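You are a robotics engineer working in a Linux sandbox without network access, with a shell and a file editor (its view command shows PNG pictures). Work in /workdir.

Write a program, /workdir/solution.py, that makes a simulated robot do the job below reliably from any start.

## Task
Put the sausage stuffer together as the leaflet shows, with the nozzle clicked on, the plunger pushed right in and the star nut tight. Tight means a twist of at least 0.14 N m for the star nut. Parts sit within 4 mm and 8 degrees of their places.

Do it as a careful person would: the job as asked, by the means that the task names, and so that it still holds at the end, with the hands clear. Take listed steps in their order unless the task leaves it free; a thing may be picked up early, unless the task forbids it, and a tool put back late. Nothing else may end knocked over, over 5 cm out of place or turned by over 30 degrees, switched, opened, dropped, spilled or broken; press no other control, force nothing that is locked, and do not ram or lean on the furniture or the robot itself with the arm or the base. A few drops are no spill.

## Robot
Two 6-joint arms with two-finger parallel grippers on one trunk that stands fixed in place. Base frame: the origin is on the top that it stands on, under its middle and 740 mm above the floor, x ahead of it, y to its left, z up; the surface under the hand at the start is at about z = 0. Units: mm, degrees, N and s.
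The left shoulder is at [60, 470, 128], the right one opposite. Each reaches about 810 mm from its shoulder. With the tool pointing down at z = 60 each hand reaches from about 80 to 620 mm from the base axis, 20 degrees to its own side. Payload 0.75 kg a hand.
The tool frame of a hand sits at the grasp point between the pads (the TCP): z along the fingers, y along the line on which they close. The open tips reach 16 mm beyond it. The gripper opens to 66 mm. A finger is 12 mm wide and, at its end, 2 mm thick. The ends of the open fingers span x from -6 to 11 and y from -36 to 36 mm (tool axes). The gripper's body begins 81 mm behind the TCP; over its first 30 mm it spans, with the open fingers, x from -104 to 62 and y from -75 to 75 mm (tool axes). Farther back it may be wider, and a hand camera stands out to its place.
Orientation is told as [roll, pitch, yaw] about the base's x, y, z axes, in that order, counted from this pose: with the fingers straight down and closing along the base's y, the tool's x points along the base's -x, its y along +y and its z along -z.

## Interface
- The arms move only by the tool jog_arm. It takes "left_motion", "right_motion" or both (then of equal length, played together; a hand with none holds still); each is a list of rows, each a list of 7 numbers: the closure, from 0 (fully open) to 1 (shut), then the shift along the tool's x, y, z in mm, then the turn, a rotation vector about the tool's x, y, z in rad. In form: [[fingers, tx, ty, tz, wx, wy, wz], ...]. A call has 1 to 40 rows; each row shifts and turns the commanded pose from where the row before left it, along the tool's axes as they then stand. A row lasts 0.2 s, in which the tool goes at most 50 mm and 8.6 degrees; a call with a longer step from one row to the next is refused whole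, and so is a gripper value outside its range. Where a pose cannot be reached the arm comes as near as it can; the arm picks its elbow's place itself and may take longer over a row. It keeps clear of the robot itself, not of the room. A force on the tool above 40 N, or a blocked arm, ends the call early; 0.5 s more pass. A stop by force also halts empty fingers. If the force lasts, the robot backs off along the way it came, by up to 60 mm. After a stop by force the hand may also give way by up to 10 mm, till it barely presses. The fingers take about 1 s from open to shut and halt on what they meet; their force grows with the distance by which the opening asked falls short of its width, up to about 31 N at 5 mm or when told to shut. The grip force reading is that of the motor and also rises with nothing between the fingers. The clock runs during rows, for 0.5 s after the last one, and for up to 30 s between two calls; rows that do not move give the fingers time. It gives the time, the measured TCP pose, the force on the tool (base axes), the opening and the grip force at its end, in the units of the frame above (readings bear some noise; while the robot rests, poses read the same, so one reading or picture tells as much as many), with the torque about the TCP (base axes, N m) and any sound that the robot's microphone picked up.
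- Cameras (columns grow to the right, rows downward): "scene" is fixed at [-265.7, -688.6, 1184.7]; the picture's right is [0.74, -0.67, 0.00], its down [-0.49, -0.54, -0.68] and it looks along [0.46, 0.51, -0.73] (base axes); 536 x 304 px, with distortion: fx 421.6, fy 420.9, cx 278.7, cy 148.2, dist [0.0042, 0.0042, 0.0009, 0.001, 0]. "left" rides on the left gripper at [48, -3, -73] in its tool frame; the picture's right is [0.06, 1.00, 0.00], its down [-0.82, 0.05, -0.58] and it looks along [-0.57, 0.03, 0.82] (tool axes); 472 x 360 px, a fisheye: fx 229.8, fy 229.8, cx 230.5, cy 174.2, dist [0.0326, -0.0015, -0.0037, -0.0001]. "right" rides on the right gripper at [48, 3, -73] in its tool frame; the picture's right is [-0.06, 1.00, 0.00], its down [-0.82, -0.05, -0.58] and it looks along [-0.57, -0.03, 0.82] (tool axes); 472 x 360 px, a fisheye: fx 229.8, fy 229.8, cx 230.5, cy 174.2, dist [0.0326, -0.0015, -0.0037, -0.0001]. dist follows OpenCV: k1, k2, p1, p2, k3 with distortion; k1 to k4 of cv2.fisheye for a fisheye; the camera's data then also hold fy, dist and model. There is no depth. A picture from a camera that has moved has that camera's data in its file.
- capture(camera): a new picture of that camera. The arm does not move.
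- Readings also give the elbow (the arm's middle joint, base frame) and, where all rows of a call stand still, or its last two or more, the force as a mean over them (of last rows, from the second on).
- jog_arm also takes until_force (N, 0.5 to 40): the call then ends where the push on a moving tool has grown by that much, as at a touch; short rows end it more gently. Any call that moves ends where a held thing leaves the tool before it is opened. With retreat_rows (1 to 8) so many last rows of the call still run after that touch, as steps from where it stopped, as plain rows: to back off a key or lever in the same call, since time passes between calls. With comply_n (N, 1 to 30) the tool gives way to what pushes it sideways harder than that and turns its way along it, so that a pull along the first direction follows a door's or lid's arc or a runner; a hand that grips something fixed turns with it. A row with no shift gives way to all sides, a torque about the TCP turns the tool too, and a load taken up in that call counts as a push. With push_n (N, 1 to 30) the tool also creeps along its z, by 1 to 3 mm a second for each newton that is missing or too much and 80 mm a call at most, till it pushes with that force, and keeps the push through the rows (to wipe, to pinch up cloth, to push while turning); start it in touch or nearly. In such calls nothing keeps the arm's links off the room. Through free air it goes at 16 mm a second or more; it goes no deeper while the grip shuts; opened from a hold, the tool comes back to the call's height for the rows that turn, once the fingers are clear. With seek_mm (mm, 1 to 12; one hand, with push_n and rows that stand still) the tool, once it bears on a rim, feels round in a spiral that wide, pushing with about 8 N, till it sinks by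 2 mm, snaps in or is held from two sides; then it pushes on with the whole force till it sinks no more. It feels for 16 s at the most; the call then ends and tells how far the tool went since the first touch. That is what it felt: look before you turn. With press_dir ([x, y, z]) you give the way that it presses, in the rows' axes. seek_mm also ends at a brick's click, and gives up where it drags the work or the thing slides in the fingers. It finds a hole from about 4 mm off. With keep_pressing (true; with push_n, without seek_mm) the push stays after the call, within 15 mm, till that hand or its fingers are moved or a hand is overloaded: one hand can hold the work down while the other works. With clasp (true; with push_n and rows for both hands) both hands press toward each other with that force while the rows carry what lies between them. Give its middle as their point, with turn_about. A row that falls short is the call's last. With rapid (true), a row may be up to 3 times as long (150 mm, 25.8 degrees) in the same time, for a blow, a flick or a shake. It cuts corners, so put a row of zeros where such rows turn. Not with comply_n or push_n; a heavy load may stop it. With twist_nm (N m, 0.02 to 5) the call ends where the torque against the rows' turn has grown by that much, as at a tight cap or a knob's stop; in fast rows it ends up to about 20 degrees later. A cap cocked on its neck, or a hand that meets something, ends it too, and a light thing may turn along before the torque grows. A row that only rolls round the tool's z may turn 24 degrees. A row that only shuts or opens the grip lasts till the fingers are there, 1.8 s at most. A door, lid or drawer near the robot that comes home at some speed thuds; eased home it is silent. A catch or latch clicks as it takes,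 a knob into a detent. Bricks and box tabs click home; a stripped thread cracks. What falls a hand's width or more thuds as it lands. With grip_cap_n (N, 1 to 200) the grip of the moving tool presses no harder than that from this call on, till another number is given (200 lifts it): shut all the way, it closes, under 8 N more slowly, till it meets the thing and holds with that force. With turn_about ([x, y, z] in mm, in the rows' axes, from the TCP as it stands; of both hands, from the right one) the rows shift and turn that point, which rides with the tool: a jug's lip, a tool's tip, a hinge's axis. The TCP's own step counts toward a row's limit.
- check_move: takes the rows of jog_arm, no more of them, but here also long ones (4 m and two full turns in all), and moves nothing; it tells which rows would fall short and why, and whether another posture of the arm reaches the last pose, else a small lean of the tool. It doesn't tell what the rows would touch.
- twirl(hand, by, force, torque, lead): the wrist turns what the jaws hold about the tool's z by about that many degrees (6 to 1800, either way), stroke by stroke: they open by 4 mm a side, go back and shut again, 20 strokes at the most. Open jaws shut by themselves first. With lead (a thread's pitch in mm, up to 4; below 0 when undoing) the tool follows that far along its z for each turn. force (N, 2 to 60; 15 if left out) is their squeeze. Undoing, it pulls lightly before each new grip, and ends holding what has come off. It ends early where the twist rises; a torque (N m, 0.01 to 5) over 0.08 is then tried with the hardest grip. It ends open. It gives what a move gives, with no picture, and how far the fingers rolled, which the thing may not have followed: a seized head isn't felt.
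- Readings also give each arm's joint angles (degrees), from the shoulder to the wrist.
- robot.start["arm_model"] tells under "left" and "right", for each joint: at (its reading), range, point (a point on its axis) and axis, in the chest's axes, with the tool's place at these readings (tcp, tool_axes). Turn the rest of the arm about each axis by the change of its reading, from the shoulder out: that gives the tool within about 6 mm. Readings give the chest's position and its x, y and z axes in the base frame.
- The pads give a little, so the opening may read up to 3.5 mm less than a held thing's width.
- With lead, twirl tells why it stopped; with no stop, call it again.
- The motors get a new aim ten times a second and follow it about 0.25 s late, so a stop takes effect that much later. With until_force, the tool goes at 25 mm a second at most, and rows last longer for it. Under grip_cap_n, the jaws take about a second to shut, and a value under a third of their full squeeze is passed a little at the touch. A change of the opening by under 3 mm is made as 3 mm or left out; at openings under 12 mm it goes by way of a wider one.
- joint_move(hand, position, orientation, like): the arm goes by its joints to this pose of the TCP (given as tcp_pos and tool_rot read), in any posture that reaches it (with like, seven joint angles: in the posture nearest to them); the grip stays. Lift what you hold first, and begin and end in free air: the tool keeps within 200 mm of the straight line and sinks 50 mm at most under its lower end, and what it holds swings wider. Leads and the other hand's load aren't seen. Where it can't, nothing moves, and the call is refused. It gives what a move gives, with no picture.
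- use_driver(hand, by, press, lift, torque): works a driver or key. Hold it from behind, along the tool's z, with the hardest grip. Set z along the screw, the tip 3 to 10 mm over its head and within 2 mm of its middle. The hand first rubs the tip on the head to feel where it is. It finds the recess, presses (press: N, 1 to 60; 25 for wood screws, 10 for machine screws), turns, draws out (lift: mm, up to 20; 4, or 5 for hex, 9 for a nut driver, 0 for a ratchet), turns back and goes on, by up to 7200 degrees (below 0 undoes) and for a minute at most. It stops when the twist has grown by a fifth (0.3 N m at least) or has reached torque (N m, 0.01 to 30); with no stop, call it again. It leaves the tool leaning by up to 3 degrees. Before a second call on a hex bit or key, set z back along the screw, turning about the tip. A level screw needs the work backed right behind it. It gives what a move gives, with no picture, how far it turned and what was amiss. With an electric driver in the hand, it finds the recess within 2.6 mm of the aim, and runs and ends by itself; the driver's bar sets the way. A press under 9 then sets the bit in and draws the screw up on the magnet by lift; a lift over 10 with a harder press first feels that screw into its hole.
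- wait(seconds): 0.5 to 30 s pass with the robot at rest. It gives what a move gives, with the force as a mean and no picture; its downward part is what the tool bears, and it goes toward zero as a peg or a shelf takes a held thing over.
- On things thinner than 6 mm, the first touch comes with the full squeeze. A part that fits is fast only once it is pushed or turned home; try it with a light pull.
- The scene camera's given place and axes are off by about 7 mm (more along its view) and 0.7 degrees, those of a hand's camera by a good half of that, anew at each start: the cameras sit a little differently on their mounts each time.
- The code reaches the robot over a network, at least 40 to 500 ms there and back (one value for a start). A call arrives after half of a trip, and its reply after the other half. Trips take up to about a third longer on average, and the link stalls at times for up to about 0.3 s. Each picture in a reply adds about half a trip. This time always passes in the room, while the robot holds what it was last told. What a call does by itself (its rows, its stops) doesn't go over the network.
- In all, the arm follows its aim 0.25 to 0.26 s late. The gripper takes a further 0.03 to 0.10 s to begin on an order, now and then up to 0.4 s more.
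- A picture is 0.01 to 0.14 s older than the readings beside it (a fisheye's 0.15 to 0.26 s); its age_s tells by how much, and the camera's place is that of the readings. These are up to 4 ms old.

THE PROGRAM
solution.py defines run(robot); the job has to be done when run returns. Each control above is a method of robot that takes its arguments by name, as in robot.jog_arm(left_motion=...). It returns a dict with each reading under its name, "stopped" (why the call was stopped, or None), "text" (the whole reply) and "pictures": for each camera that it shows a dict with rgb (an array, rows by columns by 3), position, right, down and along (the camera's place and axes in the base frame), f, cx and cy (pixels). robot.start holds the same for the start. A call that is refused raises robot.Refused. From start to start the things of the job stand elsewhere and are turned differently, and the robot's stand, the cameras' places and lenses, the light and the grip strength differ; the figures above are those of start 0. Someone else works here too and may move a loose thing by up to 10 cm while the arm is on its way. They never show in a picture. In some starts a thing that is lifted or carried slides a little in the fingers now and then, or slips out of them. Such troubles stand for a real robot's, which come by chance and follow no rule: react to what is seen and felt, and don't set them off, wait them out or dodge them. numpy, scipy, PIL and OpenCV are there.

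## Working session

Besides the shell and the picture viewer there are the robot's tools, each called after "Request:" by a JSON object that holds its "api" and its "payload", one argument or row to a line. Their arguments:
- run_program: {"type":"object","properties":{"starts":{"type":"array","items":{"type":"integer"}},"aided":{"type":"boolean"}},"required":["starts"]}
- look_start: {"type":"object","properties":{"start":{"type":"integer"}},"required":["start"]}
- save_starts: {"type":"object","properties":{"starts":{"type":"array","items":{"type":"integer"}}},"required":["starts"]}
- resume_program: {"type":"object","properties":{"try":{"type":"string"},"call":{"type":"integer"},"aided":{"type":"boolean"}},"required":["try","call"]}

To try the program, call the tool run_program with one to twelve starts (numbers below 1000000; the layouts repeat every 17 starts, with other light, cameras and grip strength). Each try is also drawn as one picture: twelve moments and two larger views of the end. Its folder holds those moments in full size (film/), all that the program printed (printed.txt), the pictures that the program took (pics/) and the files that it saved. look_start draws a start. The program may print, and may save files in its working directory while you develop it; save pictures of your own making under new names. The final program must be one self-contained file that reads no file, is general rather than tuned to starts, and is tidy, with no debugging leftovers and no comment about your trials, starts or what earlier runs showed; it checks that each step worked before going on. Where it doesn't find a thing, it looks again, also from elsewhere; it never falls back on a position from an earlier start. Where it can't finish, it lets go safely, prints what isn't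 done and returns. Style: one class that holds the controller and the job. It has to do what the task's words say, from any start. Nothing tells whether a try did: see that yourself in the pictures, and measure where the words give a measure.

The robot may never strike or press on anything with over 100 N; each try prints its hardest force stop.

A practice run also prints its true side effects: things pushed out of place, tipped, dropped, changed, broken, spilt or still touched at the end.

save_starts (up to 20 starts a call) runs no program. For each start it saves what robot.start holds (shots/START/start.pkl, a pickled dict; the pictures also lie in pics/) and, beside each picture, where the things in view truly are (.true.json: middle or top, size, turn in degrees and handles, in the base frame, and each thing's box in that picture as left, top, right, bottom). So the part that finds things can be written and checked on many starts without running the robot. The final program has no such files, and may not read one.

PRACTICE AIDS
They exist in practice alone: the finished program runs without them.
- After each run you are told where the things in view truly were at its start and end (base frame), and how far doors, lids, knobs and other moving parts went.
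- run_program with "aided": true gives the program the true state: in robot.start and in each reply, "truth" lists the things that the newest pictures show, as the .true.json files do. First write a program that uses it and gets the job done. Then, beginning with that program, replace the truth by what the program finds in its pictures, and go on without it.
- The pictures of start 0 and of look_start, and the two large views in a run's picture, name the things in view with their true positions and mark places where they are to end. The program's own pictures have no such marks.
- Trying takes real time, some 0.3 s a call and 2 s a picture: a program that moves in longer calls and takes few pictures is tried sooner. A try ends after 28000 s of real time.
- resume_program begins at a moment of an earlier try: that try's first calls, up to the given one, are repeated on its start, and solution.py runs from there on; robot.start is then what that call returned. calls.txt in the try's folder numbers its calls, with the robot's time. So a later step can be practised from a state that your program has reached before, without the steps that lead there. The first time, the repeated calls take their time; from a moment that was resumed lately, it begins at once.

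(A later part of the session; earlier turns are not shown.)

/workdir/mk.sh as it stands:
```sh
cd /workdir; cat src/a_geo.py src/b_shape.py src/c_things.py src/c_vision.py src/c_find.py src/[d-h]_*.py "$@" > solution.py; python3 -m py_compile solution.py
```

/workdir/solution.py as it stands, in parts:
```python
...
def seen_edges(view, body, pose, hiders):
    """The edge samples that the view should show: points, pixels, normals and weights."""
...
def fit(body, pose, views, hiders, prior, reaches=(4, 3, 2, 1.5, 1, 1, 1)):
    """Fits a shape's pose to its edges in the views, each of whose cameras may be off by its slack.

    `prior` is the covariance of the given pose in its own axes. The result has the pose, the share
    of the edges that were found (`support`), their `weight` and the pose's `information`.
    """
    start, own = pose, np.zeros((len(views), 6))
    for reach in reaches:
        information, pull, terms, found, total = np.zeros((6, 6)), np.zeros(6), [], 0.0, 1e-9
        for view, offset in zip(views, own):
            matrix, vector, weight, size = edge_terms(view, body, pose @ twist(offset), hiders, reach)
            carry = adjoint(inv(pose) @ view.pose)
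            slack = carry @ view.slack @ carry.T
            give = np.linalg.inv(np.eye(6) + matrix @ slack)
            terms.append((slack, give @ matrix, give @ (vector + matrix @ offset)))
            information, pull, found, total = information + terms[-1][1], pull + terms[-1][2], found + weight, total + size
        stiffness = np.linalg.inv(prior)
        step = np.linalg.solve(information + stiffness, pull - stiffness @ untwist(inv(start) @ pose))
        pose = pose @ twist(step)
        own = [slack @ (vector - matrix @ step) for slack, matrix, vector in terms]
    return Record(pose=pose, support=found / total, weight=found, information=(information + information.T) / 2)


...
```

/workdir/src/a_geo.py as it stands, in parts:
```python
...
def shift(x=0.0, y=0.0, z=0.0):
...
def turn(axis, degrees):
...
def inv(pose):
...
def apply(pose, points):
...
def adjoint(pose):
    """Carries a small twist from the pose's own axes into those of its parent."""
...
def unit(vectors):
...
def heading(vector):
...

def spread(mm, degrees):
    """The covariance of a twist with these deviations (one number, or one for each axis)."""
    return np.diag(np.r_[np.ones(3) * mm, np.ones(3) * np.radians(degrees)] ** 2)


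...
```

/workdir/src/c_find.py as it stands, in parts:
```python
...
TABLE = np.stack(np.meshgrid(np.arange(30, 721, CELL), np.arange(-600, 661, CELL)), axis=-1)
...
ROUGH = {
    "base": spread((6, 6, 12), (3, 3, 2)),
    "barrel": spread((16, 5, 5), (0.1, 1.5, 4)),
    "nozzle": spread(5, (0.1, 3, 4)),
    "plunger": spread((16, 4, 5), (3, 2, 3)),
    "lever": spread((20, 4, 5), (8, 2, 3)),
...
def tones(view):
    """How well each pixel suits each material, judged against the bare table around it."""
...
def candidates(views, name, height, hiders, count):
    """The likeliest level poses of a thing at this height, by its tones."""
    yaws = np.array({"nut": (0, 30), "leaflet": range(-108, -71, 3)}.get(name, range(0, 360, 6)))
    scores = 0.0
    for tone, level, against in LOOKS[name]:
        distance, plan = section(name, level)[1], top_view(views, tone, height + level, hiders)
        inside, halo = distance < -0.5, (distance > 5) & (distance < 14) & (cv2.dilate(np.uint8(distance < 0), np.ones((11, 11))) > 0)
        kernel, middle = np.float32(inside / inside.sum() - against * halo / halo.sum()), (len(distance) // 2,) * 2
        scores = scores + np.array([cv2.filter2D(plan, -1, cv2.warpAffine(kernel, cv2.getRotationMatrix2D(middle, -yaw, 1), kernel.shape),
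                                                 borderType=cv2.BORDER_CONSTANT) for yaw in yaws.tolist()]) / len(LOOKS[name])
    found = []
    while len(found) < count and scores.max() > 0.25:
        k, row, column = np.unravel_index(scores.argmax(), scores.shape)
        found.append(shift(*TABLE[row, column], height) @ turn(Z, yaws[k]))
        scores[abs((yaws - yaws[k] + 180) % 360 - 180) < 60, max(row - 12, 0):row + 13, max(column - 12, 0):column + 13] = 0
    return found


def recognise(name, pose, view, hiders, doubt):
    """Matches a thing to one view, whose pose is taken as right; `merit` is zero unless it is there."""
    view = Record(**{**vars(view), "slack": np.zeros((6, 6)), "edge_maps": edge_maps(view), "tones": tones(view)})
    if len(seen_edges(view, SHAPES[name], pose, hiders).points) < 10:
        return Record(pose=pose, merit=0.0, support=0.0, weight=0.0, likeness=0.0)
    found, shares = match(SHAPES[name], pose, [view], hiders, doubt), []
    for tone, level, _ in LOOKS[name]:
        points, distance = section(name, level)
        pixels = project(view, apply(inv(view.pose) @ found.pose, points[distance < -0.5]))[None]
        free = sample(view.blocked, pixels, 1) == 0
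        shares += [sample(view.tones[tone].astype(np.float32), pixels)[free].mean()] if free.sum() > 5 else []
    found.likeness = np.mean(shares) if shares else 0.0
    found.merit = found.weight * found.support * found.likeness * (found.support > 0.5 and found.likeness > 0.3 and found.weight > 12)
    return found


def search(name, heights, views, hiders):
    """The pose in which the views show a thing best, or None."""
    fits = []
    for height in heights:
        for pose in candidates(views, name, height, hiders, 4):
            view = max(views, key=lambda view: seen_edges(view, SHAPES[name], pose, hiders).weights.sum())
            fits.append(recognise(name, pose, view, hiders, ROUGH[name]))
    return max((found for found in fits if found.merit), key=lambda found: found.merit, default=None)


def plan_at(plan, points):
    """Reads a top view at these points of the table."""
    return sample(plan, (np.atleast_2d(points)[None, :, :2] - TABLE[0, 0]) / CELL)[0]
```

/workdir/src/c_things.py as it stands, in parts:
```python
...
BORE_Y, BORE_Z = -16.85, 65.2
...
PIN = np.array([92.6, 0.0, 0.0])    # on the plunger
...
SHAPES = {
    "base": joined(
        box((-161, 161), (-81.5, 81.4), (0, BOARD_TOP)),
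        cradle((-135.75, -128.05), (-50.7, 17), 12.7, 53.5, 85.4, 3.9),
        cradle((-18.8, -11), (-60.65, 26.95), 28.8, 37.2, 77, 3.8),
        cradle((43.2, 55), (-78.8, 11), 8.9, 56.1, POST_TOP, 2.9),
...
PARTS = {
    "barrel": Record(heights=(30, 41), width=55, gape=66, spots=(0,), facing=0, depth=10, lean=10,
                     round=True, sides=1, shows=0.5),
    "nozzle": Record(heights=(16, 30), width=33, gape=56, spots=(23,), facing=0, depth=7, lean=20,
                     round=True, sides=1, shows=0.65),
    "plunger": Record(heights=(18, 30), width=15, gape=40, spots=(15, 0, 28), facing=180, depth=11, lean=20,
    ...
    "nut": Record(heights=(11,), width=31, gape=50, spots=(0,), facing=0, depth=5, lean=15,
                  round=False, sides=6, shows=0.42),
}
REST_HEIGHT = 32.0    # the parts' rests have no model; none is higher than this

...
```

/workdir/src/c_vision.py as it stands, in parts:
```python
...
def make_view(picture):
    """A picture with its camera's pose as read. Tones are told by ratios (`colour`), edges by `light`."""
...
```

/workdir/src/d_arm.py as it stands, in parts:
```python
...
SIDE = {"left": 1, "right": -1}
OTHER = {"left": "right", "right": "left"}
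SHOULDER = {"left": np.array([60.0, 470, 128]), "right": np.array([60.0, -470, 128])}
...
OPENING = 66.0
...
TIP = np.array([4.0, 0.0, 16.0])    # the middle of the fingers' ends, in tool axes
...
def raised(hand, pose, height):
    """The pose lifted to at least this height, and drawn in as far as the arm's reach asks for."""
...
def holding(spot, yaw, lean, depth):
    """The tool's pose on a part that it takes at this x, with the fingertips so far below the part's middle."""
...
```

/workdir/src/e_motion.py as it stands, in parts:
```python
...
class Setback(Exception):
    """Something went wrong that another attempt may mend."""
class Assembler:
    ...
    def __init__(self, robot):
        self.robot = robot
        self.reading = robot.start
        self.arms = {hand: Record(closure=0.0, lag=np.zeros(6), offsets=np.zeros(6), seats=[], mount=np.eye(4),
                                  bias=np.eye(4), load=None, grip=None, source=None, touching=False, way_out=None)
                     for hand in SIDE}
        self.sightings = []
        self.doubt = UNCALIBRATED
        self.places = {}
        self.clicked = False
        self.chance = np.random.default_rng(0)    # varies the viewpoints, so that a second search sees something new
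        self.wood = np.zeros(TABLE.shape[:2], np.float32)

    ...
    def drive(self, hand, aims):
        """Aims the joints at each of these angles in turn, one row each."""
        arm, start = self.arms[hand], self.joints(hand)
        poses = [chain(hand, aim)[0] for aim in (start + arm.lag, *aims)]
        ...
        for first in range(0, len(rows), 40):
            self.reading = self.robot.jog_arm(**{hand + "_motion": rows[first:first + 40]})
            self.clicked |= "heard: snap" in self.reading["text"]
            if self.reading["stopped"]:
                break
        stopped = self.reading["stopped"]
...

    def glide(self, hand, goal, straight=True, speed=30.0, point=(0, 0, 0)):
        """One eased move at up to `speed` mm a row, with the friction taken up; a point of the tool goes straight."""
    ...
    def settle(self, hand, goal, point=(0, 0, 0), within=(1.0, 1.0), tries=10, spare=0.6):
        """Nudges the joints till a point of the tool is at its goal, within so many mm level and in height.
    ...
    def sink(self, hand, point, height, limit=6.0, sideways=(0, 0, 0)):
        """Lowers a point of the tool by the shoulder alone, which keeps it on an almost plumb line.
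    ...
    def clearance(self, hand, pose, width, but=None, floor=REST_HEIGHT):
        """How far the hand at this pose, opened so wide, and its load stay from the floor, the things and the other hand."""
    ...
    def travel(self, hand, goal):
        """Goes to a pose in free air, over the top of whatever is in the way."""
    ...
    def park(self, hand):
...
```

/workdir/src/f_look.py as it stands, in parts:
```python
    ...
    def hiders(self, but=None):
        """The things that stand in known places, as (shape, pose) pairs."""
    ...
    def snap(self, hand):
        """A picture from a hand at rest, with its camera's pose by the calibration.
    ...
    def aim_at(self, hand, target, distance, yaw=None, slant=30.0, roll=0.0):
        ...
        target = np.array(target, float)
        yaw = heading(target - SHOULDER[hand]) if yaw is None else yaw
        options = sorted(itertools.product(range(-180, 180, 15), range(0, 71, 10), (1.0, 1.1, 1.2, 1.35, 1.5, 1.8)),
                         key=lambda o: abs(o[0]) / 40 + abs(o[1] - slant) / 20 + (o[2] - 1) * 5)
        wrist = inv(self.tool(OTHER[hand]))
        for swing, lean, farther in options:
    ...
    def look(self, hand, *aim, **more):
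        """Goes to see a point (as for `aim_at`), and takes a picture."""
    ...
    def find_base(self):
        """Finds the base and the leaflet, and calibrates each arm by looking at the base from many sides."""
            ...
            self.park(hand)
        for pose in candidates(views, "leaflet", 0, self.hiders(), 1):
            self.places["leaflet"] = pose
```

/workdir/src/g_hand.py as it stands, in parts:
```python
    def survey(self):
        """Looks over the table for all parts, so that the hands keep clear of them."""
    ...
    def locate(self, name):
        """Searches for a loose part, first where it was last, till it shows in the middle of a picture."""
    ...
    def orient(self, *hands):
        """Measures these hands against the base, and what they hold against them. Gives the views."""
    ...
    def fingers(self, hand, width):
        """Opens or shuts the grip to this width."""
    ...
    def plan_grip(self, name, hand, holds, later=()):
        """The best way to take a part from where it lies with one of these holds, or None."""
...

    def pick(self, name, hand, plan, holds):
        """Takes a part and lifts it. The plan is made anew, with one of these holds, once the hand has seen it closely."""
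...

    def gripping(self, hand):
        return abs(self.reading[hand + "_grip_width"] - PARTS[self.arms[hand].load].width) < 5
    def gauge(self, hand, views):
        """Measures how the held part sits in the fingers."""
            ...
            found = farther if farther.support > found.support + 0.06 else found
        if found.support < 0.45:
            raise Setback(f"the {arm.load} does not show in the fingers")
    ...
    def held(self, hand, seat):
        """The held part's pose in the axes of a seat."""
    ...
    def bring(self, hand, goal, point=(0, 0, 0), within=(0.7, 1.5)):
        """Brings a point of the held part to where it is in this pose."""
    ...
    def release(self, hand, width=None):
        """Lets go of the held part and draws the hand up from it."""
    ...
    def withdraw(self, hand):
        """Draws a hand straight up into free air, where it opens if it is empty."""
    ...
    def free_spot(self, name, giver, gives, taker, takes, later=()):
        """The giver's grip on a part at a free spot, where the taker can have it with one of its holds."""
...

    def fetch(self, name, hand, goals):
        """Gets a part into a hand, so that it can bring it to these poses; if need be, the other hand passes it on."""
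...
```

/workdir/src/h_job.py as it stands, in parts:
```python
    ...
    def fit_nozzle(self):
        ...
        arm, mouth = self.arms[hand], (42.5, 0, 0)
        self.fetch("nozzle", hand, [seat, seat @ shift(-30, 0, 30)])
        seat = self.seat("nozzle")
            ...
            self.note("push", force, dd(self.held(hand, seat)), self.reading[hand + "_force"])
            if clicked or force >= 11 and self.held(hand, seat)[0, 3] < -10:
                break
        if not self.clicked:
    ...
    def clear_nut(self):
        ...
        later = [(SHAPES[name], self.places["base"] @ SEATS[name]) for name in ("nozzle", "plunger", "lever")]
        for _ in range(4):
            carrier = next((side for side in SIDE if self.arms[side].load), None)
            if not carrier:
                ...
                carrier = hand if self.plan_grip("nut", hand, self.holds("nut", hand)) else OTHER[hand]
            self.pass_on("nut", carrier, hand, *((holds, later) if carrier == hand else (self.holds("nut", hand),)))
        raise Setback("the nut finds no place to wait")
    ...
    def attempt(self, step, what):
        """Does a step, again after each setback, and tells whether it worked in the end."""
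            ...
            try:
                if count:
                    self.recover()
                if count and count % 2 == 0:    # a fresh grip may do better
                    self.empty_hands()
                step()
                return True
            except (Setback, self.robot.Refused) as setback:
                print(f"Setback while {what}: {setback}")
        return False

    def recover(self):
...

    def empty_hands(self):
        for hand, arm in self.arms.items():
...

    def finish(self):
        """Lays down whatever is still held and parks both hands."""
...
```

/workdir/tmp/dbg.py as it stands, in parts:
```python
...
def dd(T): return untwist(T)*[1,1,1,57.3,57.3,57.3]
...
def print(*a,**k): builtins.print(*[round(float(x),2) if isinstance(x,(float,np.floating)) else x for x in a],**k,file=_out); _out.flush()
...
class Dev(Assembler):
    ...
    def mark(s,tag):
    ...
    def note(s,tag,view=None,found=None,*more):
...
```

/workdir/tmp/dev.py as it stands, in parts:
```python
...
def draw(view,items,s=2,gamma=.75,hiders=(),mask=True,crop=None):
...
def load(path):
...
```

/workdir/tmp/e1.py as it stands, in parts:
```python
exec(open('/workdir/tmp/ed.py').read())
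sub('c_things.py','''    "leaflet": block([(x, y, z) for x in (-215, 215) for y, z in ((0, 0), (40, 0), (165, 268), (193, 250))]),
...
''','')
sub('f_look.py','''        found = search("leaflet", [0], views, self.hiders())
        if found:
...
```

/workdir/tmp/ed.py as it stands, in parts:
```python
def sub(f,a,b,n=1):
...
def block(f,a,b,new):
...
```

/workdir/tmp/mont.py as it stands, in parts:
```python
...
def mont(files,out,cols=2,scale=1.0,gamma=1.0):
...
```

```bash
cd /workdir && cp -r src tmp/src_old6 && cat > tmp/e2.py <<'E'
exec(open('/workdir/tmp/ed.py').read())
sub('c_things.py','round=True, sides=1, shows=0.65','round=True, sides=1, shows=0.6')
sub('c_things.py','sides=6, shows=0.42),\n}\n','''sides=6, shows=0.4),
}
# These two may fall the wrong way up. To roll one back about its x: the point where it is taken, its
# width there, how far the fingers open for it, and which ways the hand may face.
TOPPLERS = {
    "plunger": Record(point=(-93, 0, 0), width=46, gape=57, facings=(0, 180)),
    "nut": Record(point=(0, 0, 2.5), width=33, gape=52, facings=(90, -90)),
}
''')
# ---- search
sub('c_find.py','''    """The likeliest level poses of a thing at this height, by its tones."""''','''    """The likeliest level poses of a thing at this height, by its tones, each with its score."""''')
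sub('c_find.py','found.append(shift(*TABLE[row, column], height) @ turn(Z, yaws[k]))','found.append((shift(*TABLE[row, column], height) @ turn(Z, yaws[k]), scores.max()))')
sub('c_find.py','''whose pose is taken as right; `merit` is zero unless it is there."""''','''whose pose is taken as right; `likeness` tells how well its tones suit."""''')
sub('c_find.py','Record(pose=pose, merit=0.0, support','Record(pose=pose, support')
sub('c_find.py','''    found.merit = found.weight * found.support * found.likeness * (found.support > 0.5 and found.likeness > 0.3 and found.weight > 12)
''','')
block('c_find.py','def search(','def plan_at(','''def search(name, heights, views, hiders):
    """The pose in which the views show a thing best, or None."""
    best, most = None, 0.0
    for height in heights:
        for pose, score in candidates(views, name, height, hiders, 4):
            view = max(views, key=lambda view: seen_edges(view, SHAPES[name], pose, hiders).weights.sum())
            found = recognise(name, pose, view, hiders, ROUGH[name])
            merit = found.weight * found.support * found.likeness * (found.support > 0.5)
            if name == "nut":    # it may lie on its side, where its tone tells more than its edges
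                merit = found.support + score - 1.07
            if merit > most and found.likeness > 0.3 and found.weight > 10:
                best, most = found, merit
    return best


def attitude(name, pose, view, hiders):
    """Of the ways in which the plunger or the nut may lie about this pose, the one that a close view shows best."""
    guesses = [(pose @ turn(X, roll), spread(3, (6, 1.5, 2))) for roll in (0, 95, -95)]
    if name == "nut":
        guesses, across = [], heading(pose[:3, 3] - view.pose[:3, 3]) + 90
        for roll, yaws in ((0, (0, 30)), (180, (-15, 15)), (90, range(0, 360, 45)), (54, range(0, 360, 45))):
            height, carry = -apply(turn(X, roll), SHAPES[name].skin)[:, 2].min(), adjoint(turn(X, -roll))
            guesses += [(shift(*pose[:2, 3], height) @ turn(Z, across + yaw) @ turn(X, roll), carry @ spread((4, 4, 1.5), (1, 1, 15)) @ carry.T)
                        for yaw in yaws]
    fits = [recognise(name, guess, view, hiders, doubt) for guess, doubt in guesses]
    merits = [found.weight * found.support * np.exp(-((found.pose - guess)[2, 3] / 8) ** 2) for found, (guess, _) in zip(fits, guesses)]
    print("   attitudes", [(int(roll_of(f.pose)), round(f.support, 2), round(m, 1)) for m, f in sorted(zip(merits, fits), key=lambda x: -x[0])[:5]])  # self.note(
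    return fits[np.argmax(merits)]


''')
sub('a_geo.py','def spread(','''def roll_of(pose):
    """How far a pose is turned about its own x from having its z up."""
    return np.degrees(np.arctan2(pose[2, 1], pose[2, 2]))


def spread(''')
sub('f_look.py','for pose in candidates(views, "leaflet"','for pose, _ in candidates(views, "leaflet"')
sub('f_look.py','''        yaw = heading(target - SHOULDER[hand]) if yaw is None else yaw
''','''        yaw = heading(target - SHOULDER[hand]) if yaw is None else yaw
        if self.wary:
            yaw, distance = yaw + self.chance.uniform(-12, 12), distance * self.chance.uniform(0.92, 1.08)
''')
sub('d_arm.py','''        self.clicked = False
''','''        self.clicked = False
        self.wary = False    # after a setback, things get a closer look
''')
sub('e_motion.py','''self.clicked |= "heard: snap" in self.reading["text"]''','''self.clicked = "heard: snap" in self.reading["text"] or self.clicked and "heard: pop" not in self.reading["text"]''')
# ---- pick
block('g_hand.py','    def pick(','    def gripping(','''    def hover(self, name, hand, tool):
        """Brings the open hand over the pose in which it is to take a part, and measures the part from there."""
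        self.park(OTHER[hand])
        self.fingers(hand, OPENING)
        self.travel(hand, raised(hand, tool, self.places[name][2, 3] + 85))
        self.spot(name, hand, spread((6, 5, 5), (0.1 if PARTS[name].round else 3, 2, 3)))

    def grasp(self, name, hand, take, gape, width):
        """Lowers the hovering hand to a pose in the part's axes, watching the part, and shuts it on that width."""
        self.fingers(hand, gape)
        for height in (38, 4):
            tool = self.places[name] @ take
            goal = shift(*height * unit(Z - tool[2, 1] * tool[:3, 1])) @ tool    # the way down lies midway between the fingers
            self.glide(hand, goal, speed=15)
            self.settle(hand, goal, TIP, (1.0, 1.5))
            self.spot(name, hand, spread(2, (0.1 if PARTS[name].round else 1.5, 1, 1.5)))
        self.arms[hand].touching = True
        self.settle(hand, self.places[name] @ take, TIP, (1.2, 0.8), tries=6)
        self.fingers(hand, 0)
        self.note("shut", self.reading[hand + "_grip_width"], self.reading[hand + "_finger_force"], dd(inv(self.places[name] @ take) @ self.tool(hand)))
        if abs(self.reading[hand + "_grip_width"] - width) > 5:
            raise Setback(f"the {name} is not between the fingers")

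    def pick(self, name, hand, plan, holds):
        """Takes a part and lifts it. The plan is made anew, with one of these holds, once the hand has seen it closely."""
        part, arm = PARTS[name], self.arms[hand]
        self.note("plan", plan.cost, dd(plan.hold), dd(plan.take))
        self.hover(name, hand, plan.tool)
        plan = self.plan_grip(name, hand, holds) or plan
        self.note("replan", plan.cost, dd(plan.hold), dd(plan.take))
        self.grasp(name, hand, plan.take, part.gape, part.width)
        if arm.source is None or self.places[name][2, 3] < BORE_Z - 10:    # not for a part that comes off the base
            arm.source = self.tool(hand)
        arm.load, arm.grip = name, inv(self.tool(hand)) @ self.places.pop(name) @ plan.take @ inv(plan.hold)
        arm.grip[1, 3], arm.touching = 0, False
        self.glide(hand, shift(z=60) @ self.tool(hand), speed=15)
        self.gauge(hand, [self.snap(hand)])

    def roll_back(self, name):
        """Takes a fallen part and rolls it toward the right way up, as far as one turn of the hand goes."""
        part, place, options = TOPPLERS[name], self.places[name], []
        level, by = place @ shift(*part.point) @ turn(X, -roll_of(place)), -np.clip(roll_of(place), -78, 78)
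        rise = max(0, -apply(level @ turn(X, by) @ inv(level) @ place, SHAPES[name].skin)[:, 2].min())
        for hand, facing, bias in itertools.product(SIDE, part.facings, range(-12, 13, 3)):
            start, end = (shift(z=height) @ level @ turn(X, bias + share * by) @ holding(0, facing, 0, 3)
                          for height, share in ((0, -0.5), (rise, 0.5)))
            strain = max(self.strain(hand, shift(z=z) @ pose) for pose in (start, end) for z in (0, 40))
            if strain < np.inf:
                room = min(self.clearance(hand, pose, part.gape, name, -10) for pose in (start, end))
                options.append((strain + (bias / 6) ** 2 + max(0, 10 - room), room, hand, start, end))
        cost, room, hand, start, end = min(options, key=lambda option: option[0], default=(0, -1, None, None, None))
        self.note("roll", hand, cost, room, by)
        if room < 0:
            raise Setback(f"the {name} has fallen where it cannot be set right")
        self.hover(name, hand, start)
        self.grasp(name, hand, inv(place) @ start, part.gape, part.width)
        end = self.tool(hand) @ inv(start) @ end
        self.arms[hand].touching = False
        self.glide(hand, shift(z=14) @ self.tool(hand), speed=8)
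        self.glide(hand, shift(z=14) @ end, speed=15, point=TIP)
        self.sink(hand, TIP, apply(end, TIP)[2], 2)
        self.fingers(hand, part.gape)
        self.glide(hand, self.tool(hand) @ shift(z=-30), speed=8)
        self.withdraw(hand)
        self.places[name] = level @ turn(X, by) @ inv(level) @ place

''')
sub('g_hand.py','if found.support < 0.45:','if found.support < part.shows:')
block('g_hand.py','    def fetch(',None,'''    def find(self, name):
        """Finds a loose part. After a setback it may have fallen the wrong way up; then it is set right."""
        for _ in range(6):
            self.locate(name)
            place = self.places[name]
            if not self.wary or name not in TOPPLERS or name == "nut" and place[2, 3] > 30:
                return
            hand = "left" if place[1, 3] > 0 else "right"
            way = place[:3, 3] - SHOULDER[hand]
            if name == "plunger":    # only its pin tells
                view = self.look(hand, apply(place, PIN), 170, heading(place[:3, 0] * np.sign(place[:3, 0] @ way)), 25)
            else:
                view = self.look(hand, place[:3, 3], 150, slant=40)
            found = attitude(name, place, view, self.hiders(name))
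            self.note("attitude", view, found, name, roll_of(found.pose))
            if found.support < 0.5:
                self.places.pop(name)
            elif abs(roll_of(found.pose)) < 25:
                return
            else:
                self.places[name] = found.pose
                self.roll_back(name)
        raise Setback(f"the {name} does not lie the right way up")

    def fetch(self, name, hand, goals):
        """Gets a part into a hand, so that it can bring it to these poses; if need be, the other hand passes it on."""
        arm, other, holds = self.arms[hand], OTHER[hand], self.holds(name, hand, goals)
        if not holds:
            raise Setback(f"the place of the {name} is out of reach")
        if arm.load:
            self.park(other)
            self.gauge(hand, [self.snap(hand)])
            if max(self.strain(hand, goal @ inv(arm.grip)) for goal in goals) < np.inf:
                return
        self.empty_hands()
        for _ in range(3):
            self.find(name)
            plan = self.plan_grip(name, hand, holds)
            if plan and (plan.cost < holds[0].cost + 10 or not self.plan_grip(name, other, self.holds(name, other))):
                return self.pick(name, hand, plan, holds)
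            self.pass_on(name, other, hand, holds)
        raise Setback(f"the {name} cannot be passed on")

    def pass_on(self, name, hand, taker, holds, later=()):
        """Lays a part on a free spot of the table, where the taker can have it with one of these holds."""
        arm = self.arms[hand]
        plans = filter(None, (self.plan_grip(name, hand, [option]) for option in self.holds(name, hand)))
        plans = sorted(plans, key=lambda plan: plan.cost)[:10]
        if not plans:
            raise Setback(f"the {name} lies out of reach")
        spot = self.free_spot(name, hand, plans, taker, holds[:8], later)
        plan, pose = next(plan for plan in plans if plan.hold is spot.hold), spot.tool @ inv(spot.hold)
        self.pick(name, hand, plan, [plan])
        self.travel(hand, shift(z=65) @ pose @ inv(arm.grip))
        self.orient(hand)
        self.lay_down(hand, pose @ inv(arm.grip))

    def lay_down(self, hand, tool):
        """Lowers the held part on the table, where it lies when the tool is at this pose, and lets it go."""
        arm = self.arms[hand]
        pose = tool @ arm.grip
        self.bring(hand, shift(z=45) @ pose, within=(3, 4))
        self.bring(hand, shift(z=7) @ pose, within=(3, 3))
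        self.sink(hand, arm.grip[:3, 3], pose[2, 3] - 2, 2)
        self.note("laid", dd(self.held(hand, pose)))
        self.release(hand)

    def empty_hands(self):
        """Lays what the hands hold back where it was taken from."""
        for hand, arm in self.arms.items():
            if arm.load:
                self.park(OTHER[hand])
                self.travel(hand, raised(hand, arm.source, arm.source[2, 3] + 65))
                self.lay_down(hand, arm.source)
''')
block('h_job.py','    def empty_hands(','    def finish(','')
block('h_job.py','''        for _ in range(4):
            carrier''','''            self.pass_on("nut"''','''        self.empty_hands()
        for _ in range(4):
            self.find("nut")
            if SIDE[hand] * self.places["nut"][1, 3] > 140 and self.plan_grip("nut", hand, holds, later):
                return
            carrier = hand if self.plan_grip("nut", hand, self.holds("nut", hand)) else OTHER[hand]
''')
sub('h_job.py','''        self.fetch("nozzle", hand''','''        if self.clicked and not arm.load:
            return
        self.fetch("nozzle", hand''')
sub('h_job.py','''            if clicked or force >= 11 and self.held(hand, seat)[0, 3] < -10:
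''','''            along, *aside = apply(self.held(hand, seat), mouth) - mouth
            if clicked or force >= 11 and along < -10 or np.hypot(*aside) > 3.5:
''')
sub('h_job.py','''            try:
                if count:
''','''            self.wary = count > 0
            try:
                if count:
''')
E
python3 tmp/e2.py && sh mk.sh tmp/dbg.py tmp/xb.py && wc -l solution.py && grep -n "put_back\|\.merit" src/*.py
```

```text
Traceback (most recent call last):
  File "/workdir/tmp/e2.py", line 62, in <module>
    sub('d_arm.py','''        self.clicked = False
    ~~~^^^^^^^^^^^^^^^^^^^^^^^^^^^^^^^^^^^^^^^^^^^
  File "<string>", line 2, in sub
AssertionError: ('/workdir/src/d_arm.py', '        self.clicked = False\n')
```

```bash
cd /workdir && grep -n "self.clicked = False\|yaw is None\|in candidates" src/*.py; rm -r src && cp -r tmp/src_old6 src && sed -i "s/sub('d_arm.py','''        self.clicked/sub('e_motion.py','''        self.clicked/" tmp/e2.py && python3 tmp/e2.py && sh mk.sh tmp/dbg.py tmp/xb.py && wc -l solution.py && grep -n "put_back\|\.merit" src/*.py
```

```text
src/c_find.py:118:        for pose, score in candidates(views, name, height, hiders, 4):
src/e_motion.py:21:        self.clicked = False
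src/f_look.py:91:        yaw = heading(target - SHOULDER[hand]) if yaw is None else yaw
src/f_look.py:135:        for pose, _ in candidates(views, "leaflet", 0, self.hiders(), 1):
1751 solution.py
```

```bash
cd /workdir && cat > tmp/xc.py <<'E'
def script(a):
    """drop nut and plunger several times, and recover"""
    def truth(name):
        r=a.robot.capture(camera='scene')
        print('Setback TRUTH',name,[(t['centre'],t['yaw'],t['tilt']) for t in r['truth'] if t['name'].endswith(name)])
    if 'leaflet' not in a.places:
        a.find_base(); a.survey(); a.mark('survey')
    for k,name in enumerate(('plunger','nut','plunger','nut','plunger','nut')):
        first=[True]
        def step():
            if first: hand='left' if a.places[name][1,3]>0 else 'right'
            a.empty_hands(); a.find(name)
            for hand in sorted(SIDE,key=lambda h:-SIDE[h]*a.places[name][1,3]):
                holds=a.holds(name,hand); plan=a.plan_grip(name,hand,holds)
                if plan: break
            else: raise Setback('no grip')
            if not first: truth(name); return
            a.pick(name,hand,plan,holds)
            first.pop(); print('Setback INJECT drop',name)
            a.glide(hand,shift(z=-12-4*k)@a.tool(hand),speed=15)
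            a.fingers(hand,66); a.fingers(hand,0); truth(name)
            raise Setback('dropped')
        ok=a.attempt(step,name); print('Setback RESULT',name,ok); a.mark('d%d'%k)
        if not ok: break
    a.attempt(a.finish,'finish')
E
sh mk.sh tmp/dbg.py tmp/xc.py
```

```text
(no output)
```

Request:
{"api": "run_program", "payload": {
  "starts": [43,44,46,47],
  "aided": true
}}

```text
start 43: the program ran to its end; ended at 274 s after 172 calls; force stops 0; side effects: none; picture: runs/040_start43/film.png
truly, at the start (base frame, mm): stuffer barrel middle [285.0, 239.0, 42.0], turned 5.0 degrees; plunger middle [244.0, -76.0, 33.0], turned -96.0 degrees; stuffer lever middle [491.0, -247.0, 18.0], turned 20.0 degrees; sausage nozzle middle [459.0, 365.0, 30.0], turned -113.0 degrees; star nut middle [473.0, 284.0, 11.0], turned -106.0 degrees; plunger rest middle [244.0, -68.0, 14.0], turned -96.0 degrees; barrel rest middle [281.0, 241.0, 15.0], turned -85.0 degrees; nozzle rest middle [459.0, 360.0, 13.0], turned -93.0 degrees; lever rest middle [467.0, -280.0, 8.0], turned -169.0 degrees; leaflet middle [682.0, 111.0, 133.0], turned -86.0 degrees
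truly, at the end (base frame, mm): stuffer barrel middle [285.0, 239.0, 42.0], turned 5.0 degrees; plunger middle [99.0, -103.0, 17.0], turned -79.0 degrees; stuffer lever middle [491.0, -247.0, 18.0], turned 20.0 degrees; sausage nozzle middle [459.0, 365.0, 30.0], turned -113.0 degrees; star nut middle [473.0, 284.0, 11.0], turned -106.0 degrees; nozzle rest middle [459.0, 360.0, 13.0], turned -93.0 degrees; barrel rest middle [281.0, 241.0, 15.0], turned -85.0 degrees; lever rest middle [467.0, -280.0, 8.0], turned -169.0 degrees

start 44: the program ran to its end; ended at 627 s after 392 calls; force stops 0; side effects: none; picture: runs/040_start44/film.png
truly, at the start (base frame, mm): stuffer barrel middle [250.0, 193.0, 42.0], turned 34.0 degrees; plunger middle [184.0, -123.0, 33.0], turned -52.0 degrees; stuffer lever middle [443.0, -280.0, 7.0], turned -60.0 degrees; sausage nozzle middle [386.0, 302.0, 30.0], turned -82.0 degrees; star nut middle [438.0, 386.0, 11.0], turned -140.0 degrees; nozzle rest middle [389.0, 298.0, 13.0], turned -62.0 degrees; plunger rest middle [179.0, -117.0, 14.0], turned -52.0 degrees; barrel rest middle [246.0, 193.0, 15.0], turned -56.0 degrees; leaflet middle [673.0, 120.0, 133.0], turned -85.0 degrees; lever rest middle [505.0, -295.0, 8.0], turned -154.0 degrees; meat basin middle [680.0, 580.0, 36.0], turned -90.0 degrees
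truly, at the end (base frame, mm): stuffer barrel middle [250.0, 193.0, 42.0], turned 34.0 degrees; plunger middle [117.0, -195.0, 18.0], turned -49.0 degrees; stuffer lever middle [443.0, -280.0, 7.0], turned -60.0 degrees; sausage nozzle middle [386.0, 302.0, 30.0], turned -82.0 degrees; star nut middle [436.0, 386.0, 11.0], turned -137.0 degrees; nozzle rest middle [389.0, 298.0, 13.0], turned -62.0 degrees; lever rest middle [505.0, -295.0, 8.0], turned -154.0 degrees; barrel rest middle [246.0, 193.0, 15.0], turned -56.0 degrees; plunger rest middle [181.0, -116.0, 14.0], turned -52.0 degrees

start 46: the program ran to its end; ended at 357 s after 211 calls; force stops 0; side effects: none; picture: runs/040_start46/film.png
truly, at the start (base frame, mm): stuffer barrel middle [249.0, 262.0, 42.0], turned 19.0 degrees; plunger middle [230.0, 51.0, 33.0], turned -72.0 degrees; stuffer lever middle [469.0, -169.0, 6.0], turned -135.0 degrees; sausage nozzle middle [404.0, 423.0, 30.0], turned -115.0 degrees; star nut middle [472.0, 357.0, 11.0], turned 23.0 degrees; nozzle rest middle [403.0, 418.0, 13.0], turned -95.0 degrees; barrel rest middle [245.0, 263.0, 15.0], turned -71.0 degrees; leaflet middle [644.0, 251.0, 133.0], turned -81.0 degrees; plunger rest middle [228.0, 58.0, 14.0], turned -72.0 degrees
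truly, at the end (base frame, mm): stuffer barrel middle [249.0, 262.0, 42.0], turned 19.0 degrees; plunger middle [230.0, 50.0, 35.0], turned -73.0 degrees; stuffer lever middle [469.0, -169.0, 6.0], turned -135.0 degrees; sausage nozzle middle [404.0, 423.0, 30.0], turned -115.0 degrees; star nut middle [509.0, 325.0, 11.0], turned 83.0 degrees; nozzle rest middle [403.0, 418.0, 13.0], turned -95.0 degrees; barrel rest middle [245.0, 263.0, 15.0], turned -71.0 degrees; leaflet middle [644.0, 251.0, 133.0], turned -81.0 degrees; lever rest middle [426.0, -114.0, 8.0], turned -152.0 degrees

start 47: the program ran to its end; ended at 520 s after 255 calls; force stops 0; side effects: none; picture: runs/040_start47/film.png
truly, at the start (base frame, mm): stuffer barrel middle [168.0, 149.0, 42.0], turned 14.0 degrees; plunger middle [204.0, -159.0, 33.0], turned -117.0 degrees; stuffer lever middle [454.0, -303.0, 8.0], turned -104.0 degrees; sausage nozzle middle [329.0, 360.0, 30.0], turned -129.0 degrees; star nut middle [366.0, 203.0, 11.0], turned 171.0 degrees; plunger rest middle [208.0, -152.0, 14.0], turned -117.0 degrees; barrel rest middle [164.0, 150.0, 15.0], turned -76.0 degrees; leaflet middle [617.0, 65.0, 133.0], turned -96.0 degrees; lever rest middle [418.0, -291.0, 8.0], turned 172.0 degrees; nozzle rest middle [327.0, 355.0, 13.0], turned -109.0 degrees
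truly, at the end (base frame, mm): stuffer barrel middle [168.0, 149.0, 42.0], turned 14.0 degrees; plunger middle [211.0, -161.0, 35.0], turned -119.0 degrees; stuffer lever middle [454.0, -303.0, 8.0], turned -104.0 degrees; sausage nozzle middle [329.0, 360.0, 30.0], turned -129.0 degrees; star nut middle [376.0, 174.0, 11.0], turned -148.0 degrees; nozzle rest middle [327.0, 355.0, 13.0], turned -109.0 degrees; lever rest middle [418.0, -291.0, 8.0], turned 172.0 degrees; plunger rest middle [216.0, -154.0, 14.0], turned -120.0 degrees; barrel rest middle [164.0, 150.0, 15.0], turned -76.0 degrees; meat basin middle [630.0, 530.0, 36.0], turned -90.0 degrees
```

```bash
cd /workdir && for r in runs/040*; do echo "== $r"; grep -a "Setback\|attitude\|\] roll\|Error\|TEXT" $r/dbg.txt | sed 's/np.float..//g; s/  */ /g' | cut -c1-150 | head -50; done
```

```text
== runs/040_start43
Setback INJECT drop plunger
Setback TRUTH plunger [([99.0, -103.0, 17.0], -79.0, 90)]
Setback while plunger: dropped
 attitudes [(90, (0.83), (107.0)), (-93, (0.74), (83.6)), (0, (0.72), (81.4))]
 attitude#27 s0.83 w128 l0.87 [107.2 -98.6 19. ] ypr -78.6 -4.3 85.7 plunger 90.44
188s [111] roll 0 -1 -78.0
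Setback while plunger: the plunger has fallen where it cannot be set right
 attitudes [(90, (0.82), (95.8)), (0, (0.73), (82.2)), (-90, (0.75), (80.2))]
 attitude#29 s0.82 w124 l0.87 [107.4 -98.2 18.5] ypr -78.6 -4.6 85.4 plunger 90.52
204s [123] roll 0 -1 -78.0
Setback while plunger: the plunger has fallen where it cannot be set right
 attitudes [(89, (0.76), (109.1)), (-93, (0.77), (108.7)), (-3, (0.73), (93.0))]
 attitude#31 s0.76 w143 l0.88 [107.4 -98.9 19.5] ypr -78.5 -4.2 85.7 plunger 89.26
221s [135] roll 0 -1 -78.0
Setback while plunger: the plunger has fallen where it cannot be set right
 attitudes [(89, (0.82), (123.4)), (-1, (0.74), (102.7)), (-91, (0.76), (79.2))]
 attitude#33 s0.82 w166 l0.86 [107.2 -98. 18.2] ypr -78.6 -4.7 85.2 plunger 89.07
236s [147] roll 0 -1 -78.0
Setback while plunger: the plunger has fallen where it cannot be set right
 attitudes [(90, (0.82), (102.1)), (-91, (0.75), (83.3)), (-3, (0.71), (83.0))]
 attitude#35 s0.82 w130 l0.86 [107.9 -98.6 19.3] ypr -78.6 -4.3 85.7 plunger 90.38
252s [159] roll 0 -1 -78.0
Setback while plunger: the plunger has fallen where it cannot be set right
 attitudes [(88, (0.82), (125.3)), (-91, (0.77), (88.7)), (0, (0.73), (84.4))]
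 attitude#37 s0.82 w161 l0.86 [107.5 -97.6 18. ] ypr -78.7 -4.9 85.0 plunger 88.82
268s [171] roll 0 -1 -78.0
Setback while plunger: the plunger has fallen where it cannot be set right
Setback RESULT plunger False
== runs/040_start44
Setback INJECT drop plunger
Setback TRUTH plunger [([185.0, -123.0, 33.0], -52.0, 0)]
Setback while plunger: dropped
 attitudes [(0, (0.87), (115.4)), (-90, (0.8), (76.7)), (92, (0.79), (75.9))]
 attitude#26 s0.87 w139 l0.70 [ 185.8 -121.3 34.6] ypr -51.6 -0.2 -0.2 plunger -0.17
Setback TRUTH plunger [([185.0, -123.0, 33.0], -52.0, 0)]
Setback RESULT plunger True
Setback INJECT drop nut
Setback TRUTH nut [([438.0, 388.0, 11.0], -139.0, 0)]
Setback while nut: dropped
 attitudes [(0, (0.84), (49.4)), (0, (0.83), (43.2)), (179, (0.57), (22.2)), (51, (0.53), (20.0)), (179, (0.57), (18.0))]
 attitude#33 s0.84 w59 l0.99 [432.5 390.6 10.4] ypr 72.8 0.0 -0.3 nut -0.29
Setback TRUTH nut [([438.0, 388.0, 11.0], -139.0, 0)]
Setback RESULT nut True
Setback INJECT drop plunger
Setback TRUTH plunger [([109.0, -196.0, 18.0], -45.0, 81)]
Setback while plunger: dropped
 attitudes [(84, (0.86), (122.1)), (-6, (0.76), (103.9)), (-96, (0.8), (101.6))]
 attitude#42 s0.86 w147 l0.86 [ 112. -195.7 20.3] ypr -44.8 -3.5 83.3 plunger 84.35
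343s [200] roll 0 -1 -78.0
Setback while plunger: the plunger has fallen where it cannot be set right
 attitudes [(85, (0.85), (108.6)), (-5, (0.76), (95.3)), (-96, (0.8), (92.6))]
 attitude#44 s0.85 w135 l0.87 [ 112.5 -195.9 21.2] ypr -44.7 -3.3 84.8 plunger 85.92
360s [212] roll 0 -1 -78.0
Setback while plunger: the plunger has fallen where it cannot be set right
 attitudes [(87, (0.81), (141.3)), (-93, (0.76), (122.9)), (-3, (0.74), (100.4))]
 attitude#46 s0.81 w174 l0.87 [ 112.9 -196.3 22.7] ypr -44.7 -2.2 86.3 plunger 87.0
378s [224] roll 0 -1 -78.0
Setback while plunger: the plunger has fallen where it cannot be set right
 attitudes [(-2, (0.75), (116.7)), (87, (0.84), (116.2)), (-92, (0.77), (108.7))]
 attitude#48 s0.75 w156 l0.74 [ 112.1 -194.9 18.8] ypr -44.7 -4.3 -2.6 plunger -2.59
Setback TRUTH plunger [([109.0, -196.0, 18.0], -45.0, 81)]
Setback RESULT plunger True
Setback INJECT drop nut
Setback TRUTH nut [([436.0, 386.0, 11.0], -137.0, 0)]
Setback while nut: dropped
 attitudes [(0, (0.68), (29.3)), (0, (0.66), (25.7)), (51, (0.66), (20.5)), (88, (0.51), (17.8)), (55, (0.48), (14.1))]
 attitude#55 s0.68 w43 l0.99 [430.9 388.8 10.5] ypr 75.5 -0.0 -0.2 nut -0.16
Setback TRUTH nut [([436.0, 386.0, 11.0], -137.0, 0)]
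Setback RESULT nut True
Setback INJECT drop plunger
Setback TRUTH plunger [([117.0, -195.0, 18.0], -49.0, 81)]
Setback while plunger: dropped
 attitudes [(88, (0.83), (147.1)), (-91, (0.76), (120.6)), (-1, (0.71), (108.6))]
 attitude#62 s0.83 w177 l0.87 [ 120.2 -194.9 20.7] ypr -48.1 -3.2 86.7 plunger 88.99
533s [331] roll 0 -1 -78.0
Setback while plunger: the plunger has fallen where it cannot be set right
 attitudes [(90, (0.82), (101.0)), (-89, (0.8), (74.1)), (0, (0.71), (68.6))]
 attitude#64 s0.82 w155 l0.87 [ 121.4 -196.1 24.3] ypr -48.2 -1.6 88.3 plunger 90.61
550s [343] roll 0 -1 -78.0
== runs/040_start46
Setback INJECT drop plunger
Setback TRUTH plunger [([230.0, 50.0, 35.0], -73.0, 18)]
Setback while plunger: dropped
 attitudes [(-17, (0.77), (99.7)), (-106, (0.7), (79.0)), (89, (0.51), (34.4))]
 attitude#26 s0.77 w129 l0.92 [224.1 54.2 35.7] ypr -72.3 0.1 -17.0 plunger -17.04
Setback TRUTH plunger [([230.0, 50.0, 35.0], -73.0, 18)]
Setback RESULT plunger True
Setback INJECT drop nut
Setback TRUTH nut [([509.0, 325.0, 11.0], 83.0, 180)]
Setback while nut: dropped
 attitudes [(179, (0.66), (35.0)), (179, (0.6), (27.1)), (0, (0.67), (22.6)), (1, (0.64), (22.1)), (88, (0.49), (17.5))]
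 attitude#34 s0.66 w53 l1.00 [502. 328.5 10.8] ypr 50.1 0.1 0.6 nut 179.44
257s [150] roll left 29.85 -16.94 -78.0
Setback while nut: the nut has fallen where it cannot be set right
 attitudes [(179, (0.67), (36.7)), (179, (0.61), (27.6)), (-1, (0.68), (22.4)), (2, (0.64), (20.2)), (50, (0.66), (17.3))]
 attitude#36 s0.67 w54 l1.00 [502.7 328. 9.9] ypr 50.9 0.3 1.0 nut 179.04
277s [162] roll left 29.81 -16.77 -78.0
Setback while nut: the nut has fallen where it cannot be set right
 attitudes [(179, (0.66), (33.9)), (178, (0.65), (33.4)), (0, (0.65), (24.2)), (-1, (0.66), (20.4)), (54, (0.61), (17.3))]
 attitude#38 s0.66 w52 l1.00 [502.5 328.4 10.8] ypr 48.7 -0.7 1.0 nut 179.02
296s [174] roll left 29.59 -16.88 -78.0
Setback while nut: the nut has fallen where it cannot be set right
 attitudes [(179, (0.7), (37.2)), (179, (0.68), (35.9)), (0, (0.68), (27.0)), (55, (0.65), (22.1)), (1, (0.68), (20.7))]
 attitude#40 s0.70 w53 l1.00 [502.6 328.3 10.3] ypr 51.9 0.2 0.4 nut 179.6
314s [186] roll left 29.77 -16.63 -78.0
Setback while nut: the nut has fallen where it cannot be set right
 attitudes [(179, (0.67), (36.4)), (179, (0.63), (29.2)), (0, (0.67), (23.4)), (0, (0.67), (23.2)), (91, (0.52), (20.6))]
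 attitude#42 s0.67 w54 l1.00 [502.3 328.3 10.5] ypr 49.8 0.0 0.4 nut 179.56
333s [198] roll left 29.74 -16.79 -78.0
Setback while nut: the nut has fallen where it cannot be set right
 attitudes [(179, (0.62), (31.3)), (179, (0.6), (29.6)), (90, (0.56), (24.0)), (53, (0.65), (20.3)), (1, (0.58), (19.7))]
 attitude#44 s0.62 w51 l1.00 [502.8 328.4 11.3] ypr 44.6 -1.0 0.8 nut 179.21
352s [210] roll left 28.79 -16.59 -78.0
Setback while nut: the nut has fallen where it cannot be set right
Setback RESULT nut False
== runs/040_start47
Setback INJECT drop plunger
Setback TRUTH plunger [([211.0, -159.0, 36.0], -120.0, 20)]
Setback while plunger: dropped
 attitudes [(-83, (0.41), (13.1)), (96, (0.4), (12.5)), (0, (0.48), (11.5))]
 attitude#26 s0.41 w84 l0.88 [ 211.6 -153.1 31.1] ypr -120.1 -2.3 -83.0 plunger -83.37
 attitudes [(-112, (0.7), (92.9)), (94, (0.48), (18.6)), (0, (0.5), (6.1))]
 attitude#29 s0.70 w132 l0.86 [ 211.5 -155.9 36.3] ypr -119.6 0.5 -67.6 plunger -112.4
240s [110] roll right 11.78 0.37 78.0
 [127] TEXT None ['right hand out of reach, approached as far as the arm can: row 13 (row 13: joint 6 at its end (1 is at the shoulder); short by 2.0 
Setback while plunger: the right arm falls short
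 [132] TEXT None ['right hand out of reach, approached as far as the arm can: row 7 (row 7: joint 6 at its end (1 is at the shoulder); short by 10.0 m
Setback while plunger: the right arm falls short
 [137] TEXT None ['right hand out of reach, approached as far as the arm can: row 6 (row 6: joint 6 at its end (1 is at the shoulder); short by 10.0 m
 attitudes [(-90, (0.72), (67.2)), (0, (0.72), (49.8)), (90, (0.66), (39.0))]
 attitude#34 s0.72 w141 l0.84 [ 213.7 -151.4 28.5] ypr -119.0 -1.7 -88.3 plunger -90.2
312s [145] roll right 14.94 -2.72 78.0
Setback while plunger: the plunger has fallen where it cannot be set right
 attitudes [(0, (0.71), (52.0)), (89, (0.72), (37.3)), (-86, (0.7), (31.2))]
 attitude#36 s0.71 w152 l0.71 [ 212.1 -155.1 29.5] ypr -118.9 -2.9 -0.3 plunger -0.29
Setback TRUTH plunger [([211.0, -161.0, 35.0], -119.0, 17)]
Setback RESULT plunger True
Setback INJECT drop nut
Setback TRUTH nut [([376.0, 174.0, 11.0], -148.0, 180)]
Setback while nut: dropped
 attitudes [(179, (0.65), (34.5)), (179, (0.64), (32.5)), (1, (0.6), (18.8)), (89, (0.48), (17.9)), (1, (0.62), (17.8))]
 attitude#43 s0.65 w53 l0.99 [373.8 176.9 10.5] ypr 66.2 0.1 0.4 nut 179.57
404s [194] roll left 18.99 -8.09 -78.0
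Setback while nut: the nut has fallen where it cannot be set right
 attitudes [(178, (0.72), (41.2)), (179, (0.71), (40.6)), (0, (0.61), (19.0)), (91, (0.49), (18.9)), (0, (0.68), (18.3))]
 attitude#45 s0.72 w57 l1.00 [374.1 176.2 10. ] ypr 3.1 -0.5 1.0 nut 178.95
426s [206] roll left 20.85 -10.76 -78.0
Setback while nut: the nut has fallen where it cannot be set right
 attitudes [(179, (0.67), (36.4)), (178, (0.66), (36.0)), (88, (0.54), (17.9)), (89, (0.51), (17.4)), (1, (0.56), (15.4))]
 attitude#47 s0.67 w54 l0.99 [374.3 177. 10.2] ypr 64.8 0.0 0.7 nut 179.26
449s [218] roll left 19.18 -7.93 -78.0
Setback while nut: the nut has fallen where it cannot be set right
 attitudes [(179, (0.68), (39.0)), (179, (0.69), (36.4)), (88, (0.54), (18.7)), (0, (0.64), (18.0)), (1, (0.61), (17.7))]
 attitude#49 s0.68 w57 l1.00 [374.3 176.7 10.3] ypr 66.5 -0.0 0.6 nut 179.36
470s [230] roll left 18.85 -7.98 -78.0
Setback while nut: the nut has fallen where it cannot be set right
 attitudes [(179, (0.71), (43.1)), (179, (0.7), (37.8)), (1, (0.64), (20.4)), (0, (0.66), (18.9)), (88, (0.54), (18.1))]
 attitude#51 s0.71 w60 l1.00 [374.4 176.6 10.2] ypr 66.1 -0.0 0.6 nut 179.44
492s [242] roll left 18.9 -7.94 -78.0
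Setback while nut: the nut has fallen where it cannot be set right
 attitudes [(179, (0.68), (42.9)), (-179, (0.67), (40.3)), (54, (0.56), (19.8)), (-1, (0.65), (17.6)), (0, (0.64), (17.2))]
 attitude#53 s0.68 w62 l1.00 [374.2 177.1 10.5] ypr 64.0 0.3 0.4 nut 179.62
514s [254] roll left 20.28 -8.91 -78.0
Setback while nut: the nut has fallen where it cannot be set right
Setback RESULT nut False
```

```bash
cd /workdir && cat > tmp/t_v.py <<'E'
exec(open('/workdir/tmp/dev.py').read())
ims=[]
for run,ids in (('040_start43',(27,31)),('040_start44',(26,48)),('040_start46',(26,)),('040_start47',(26,29,34,36))):
    d=pickle.load(open(f'/workdir/runs/{run}/log.pkl','rb'))
    for i in ids:
        v=d['views'][i]; w=make_view(v.lens); v.colour,v.light=w.colour,w.light
        P=v.pose@dict(v.fits)['plunger']
        ims.append(draw(v,[],2,gamma=.8,mask=False,crop=(apply(P,(60,0,0)),(110,110))))
mont(ims,'/workdir/tmp/a.png',3)
E
python3 tmp/t_v.py
```

```text
(no output)
```

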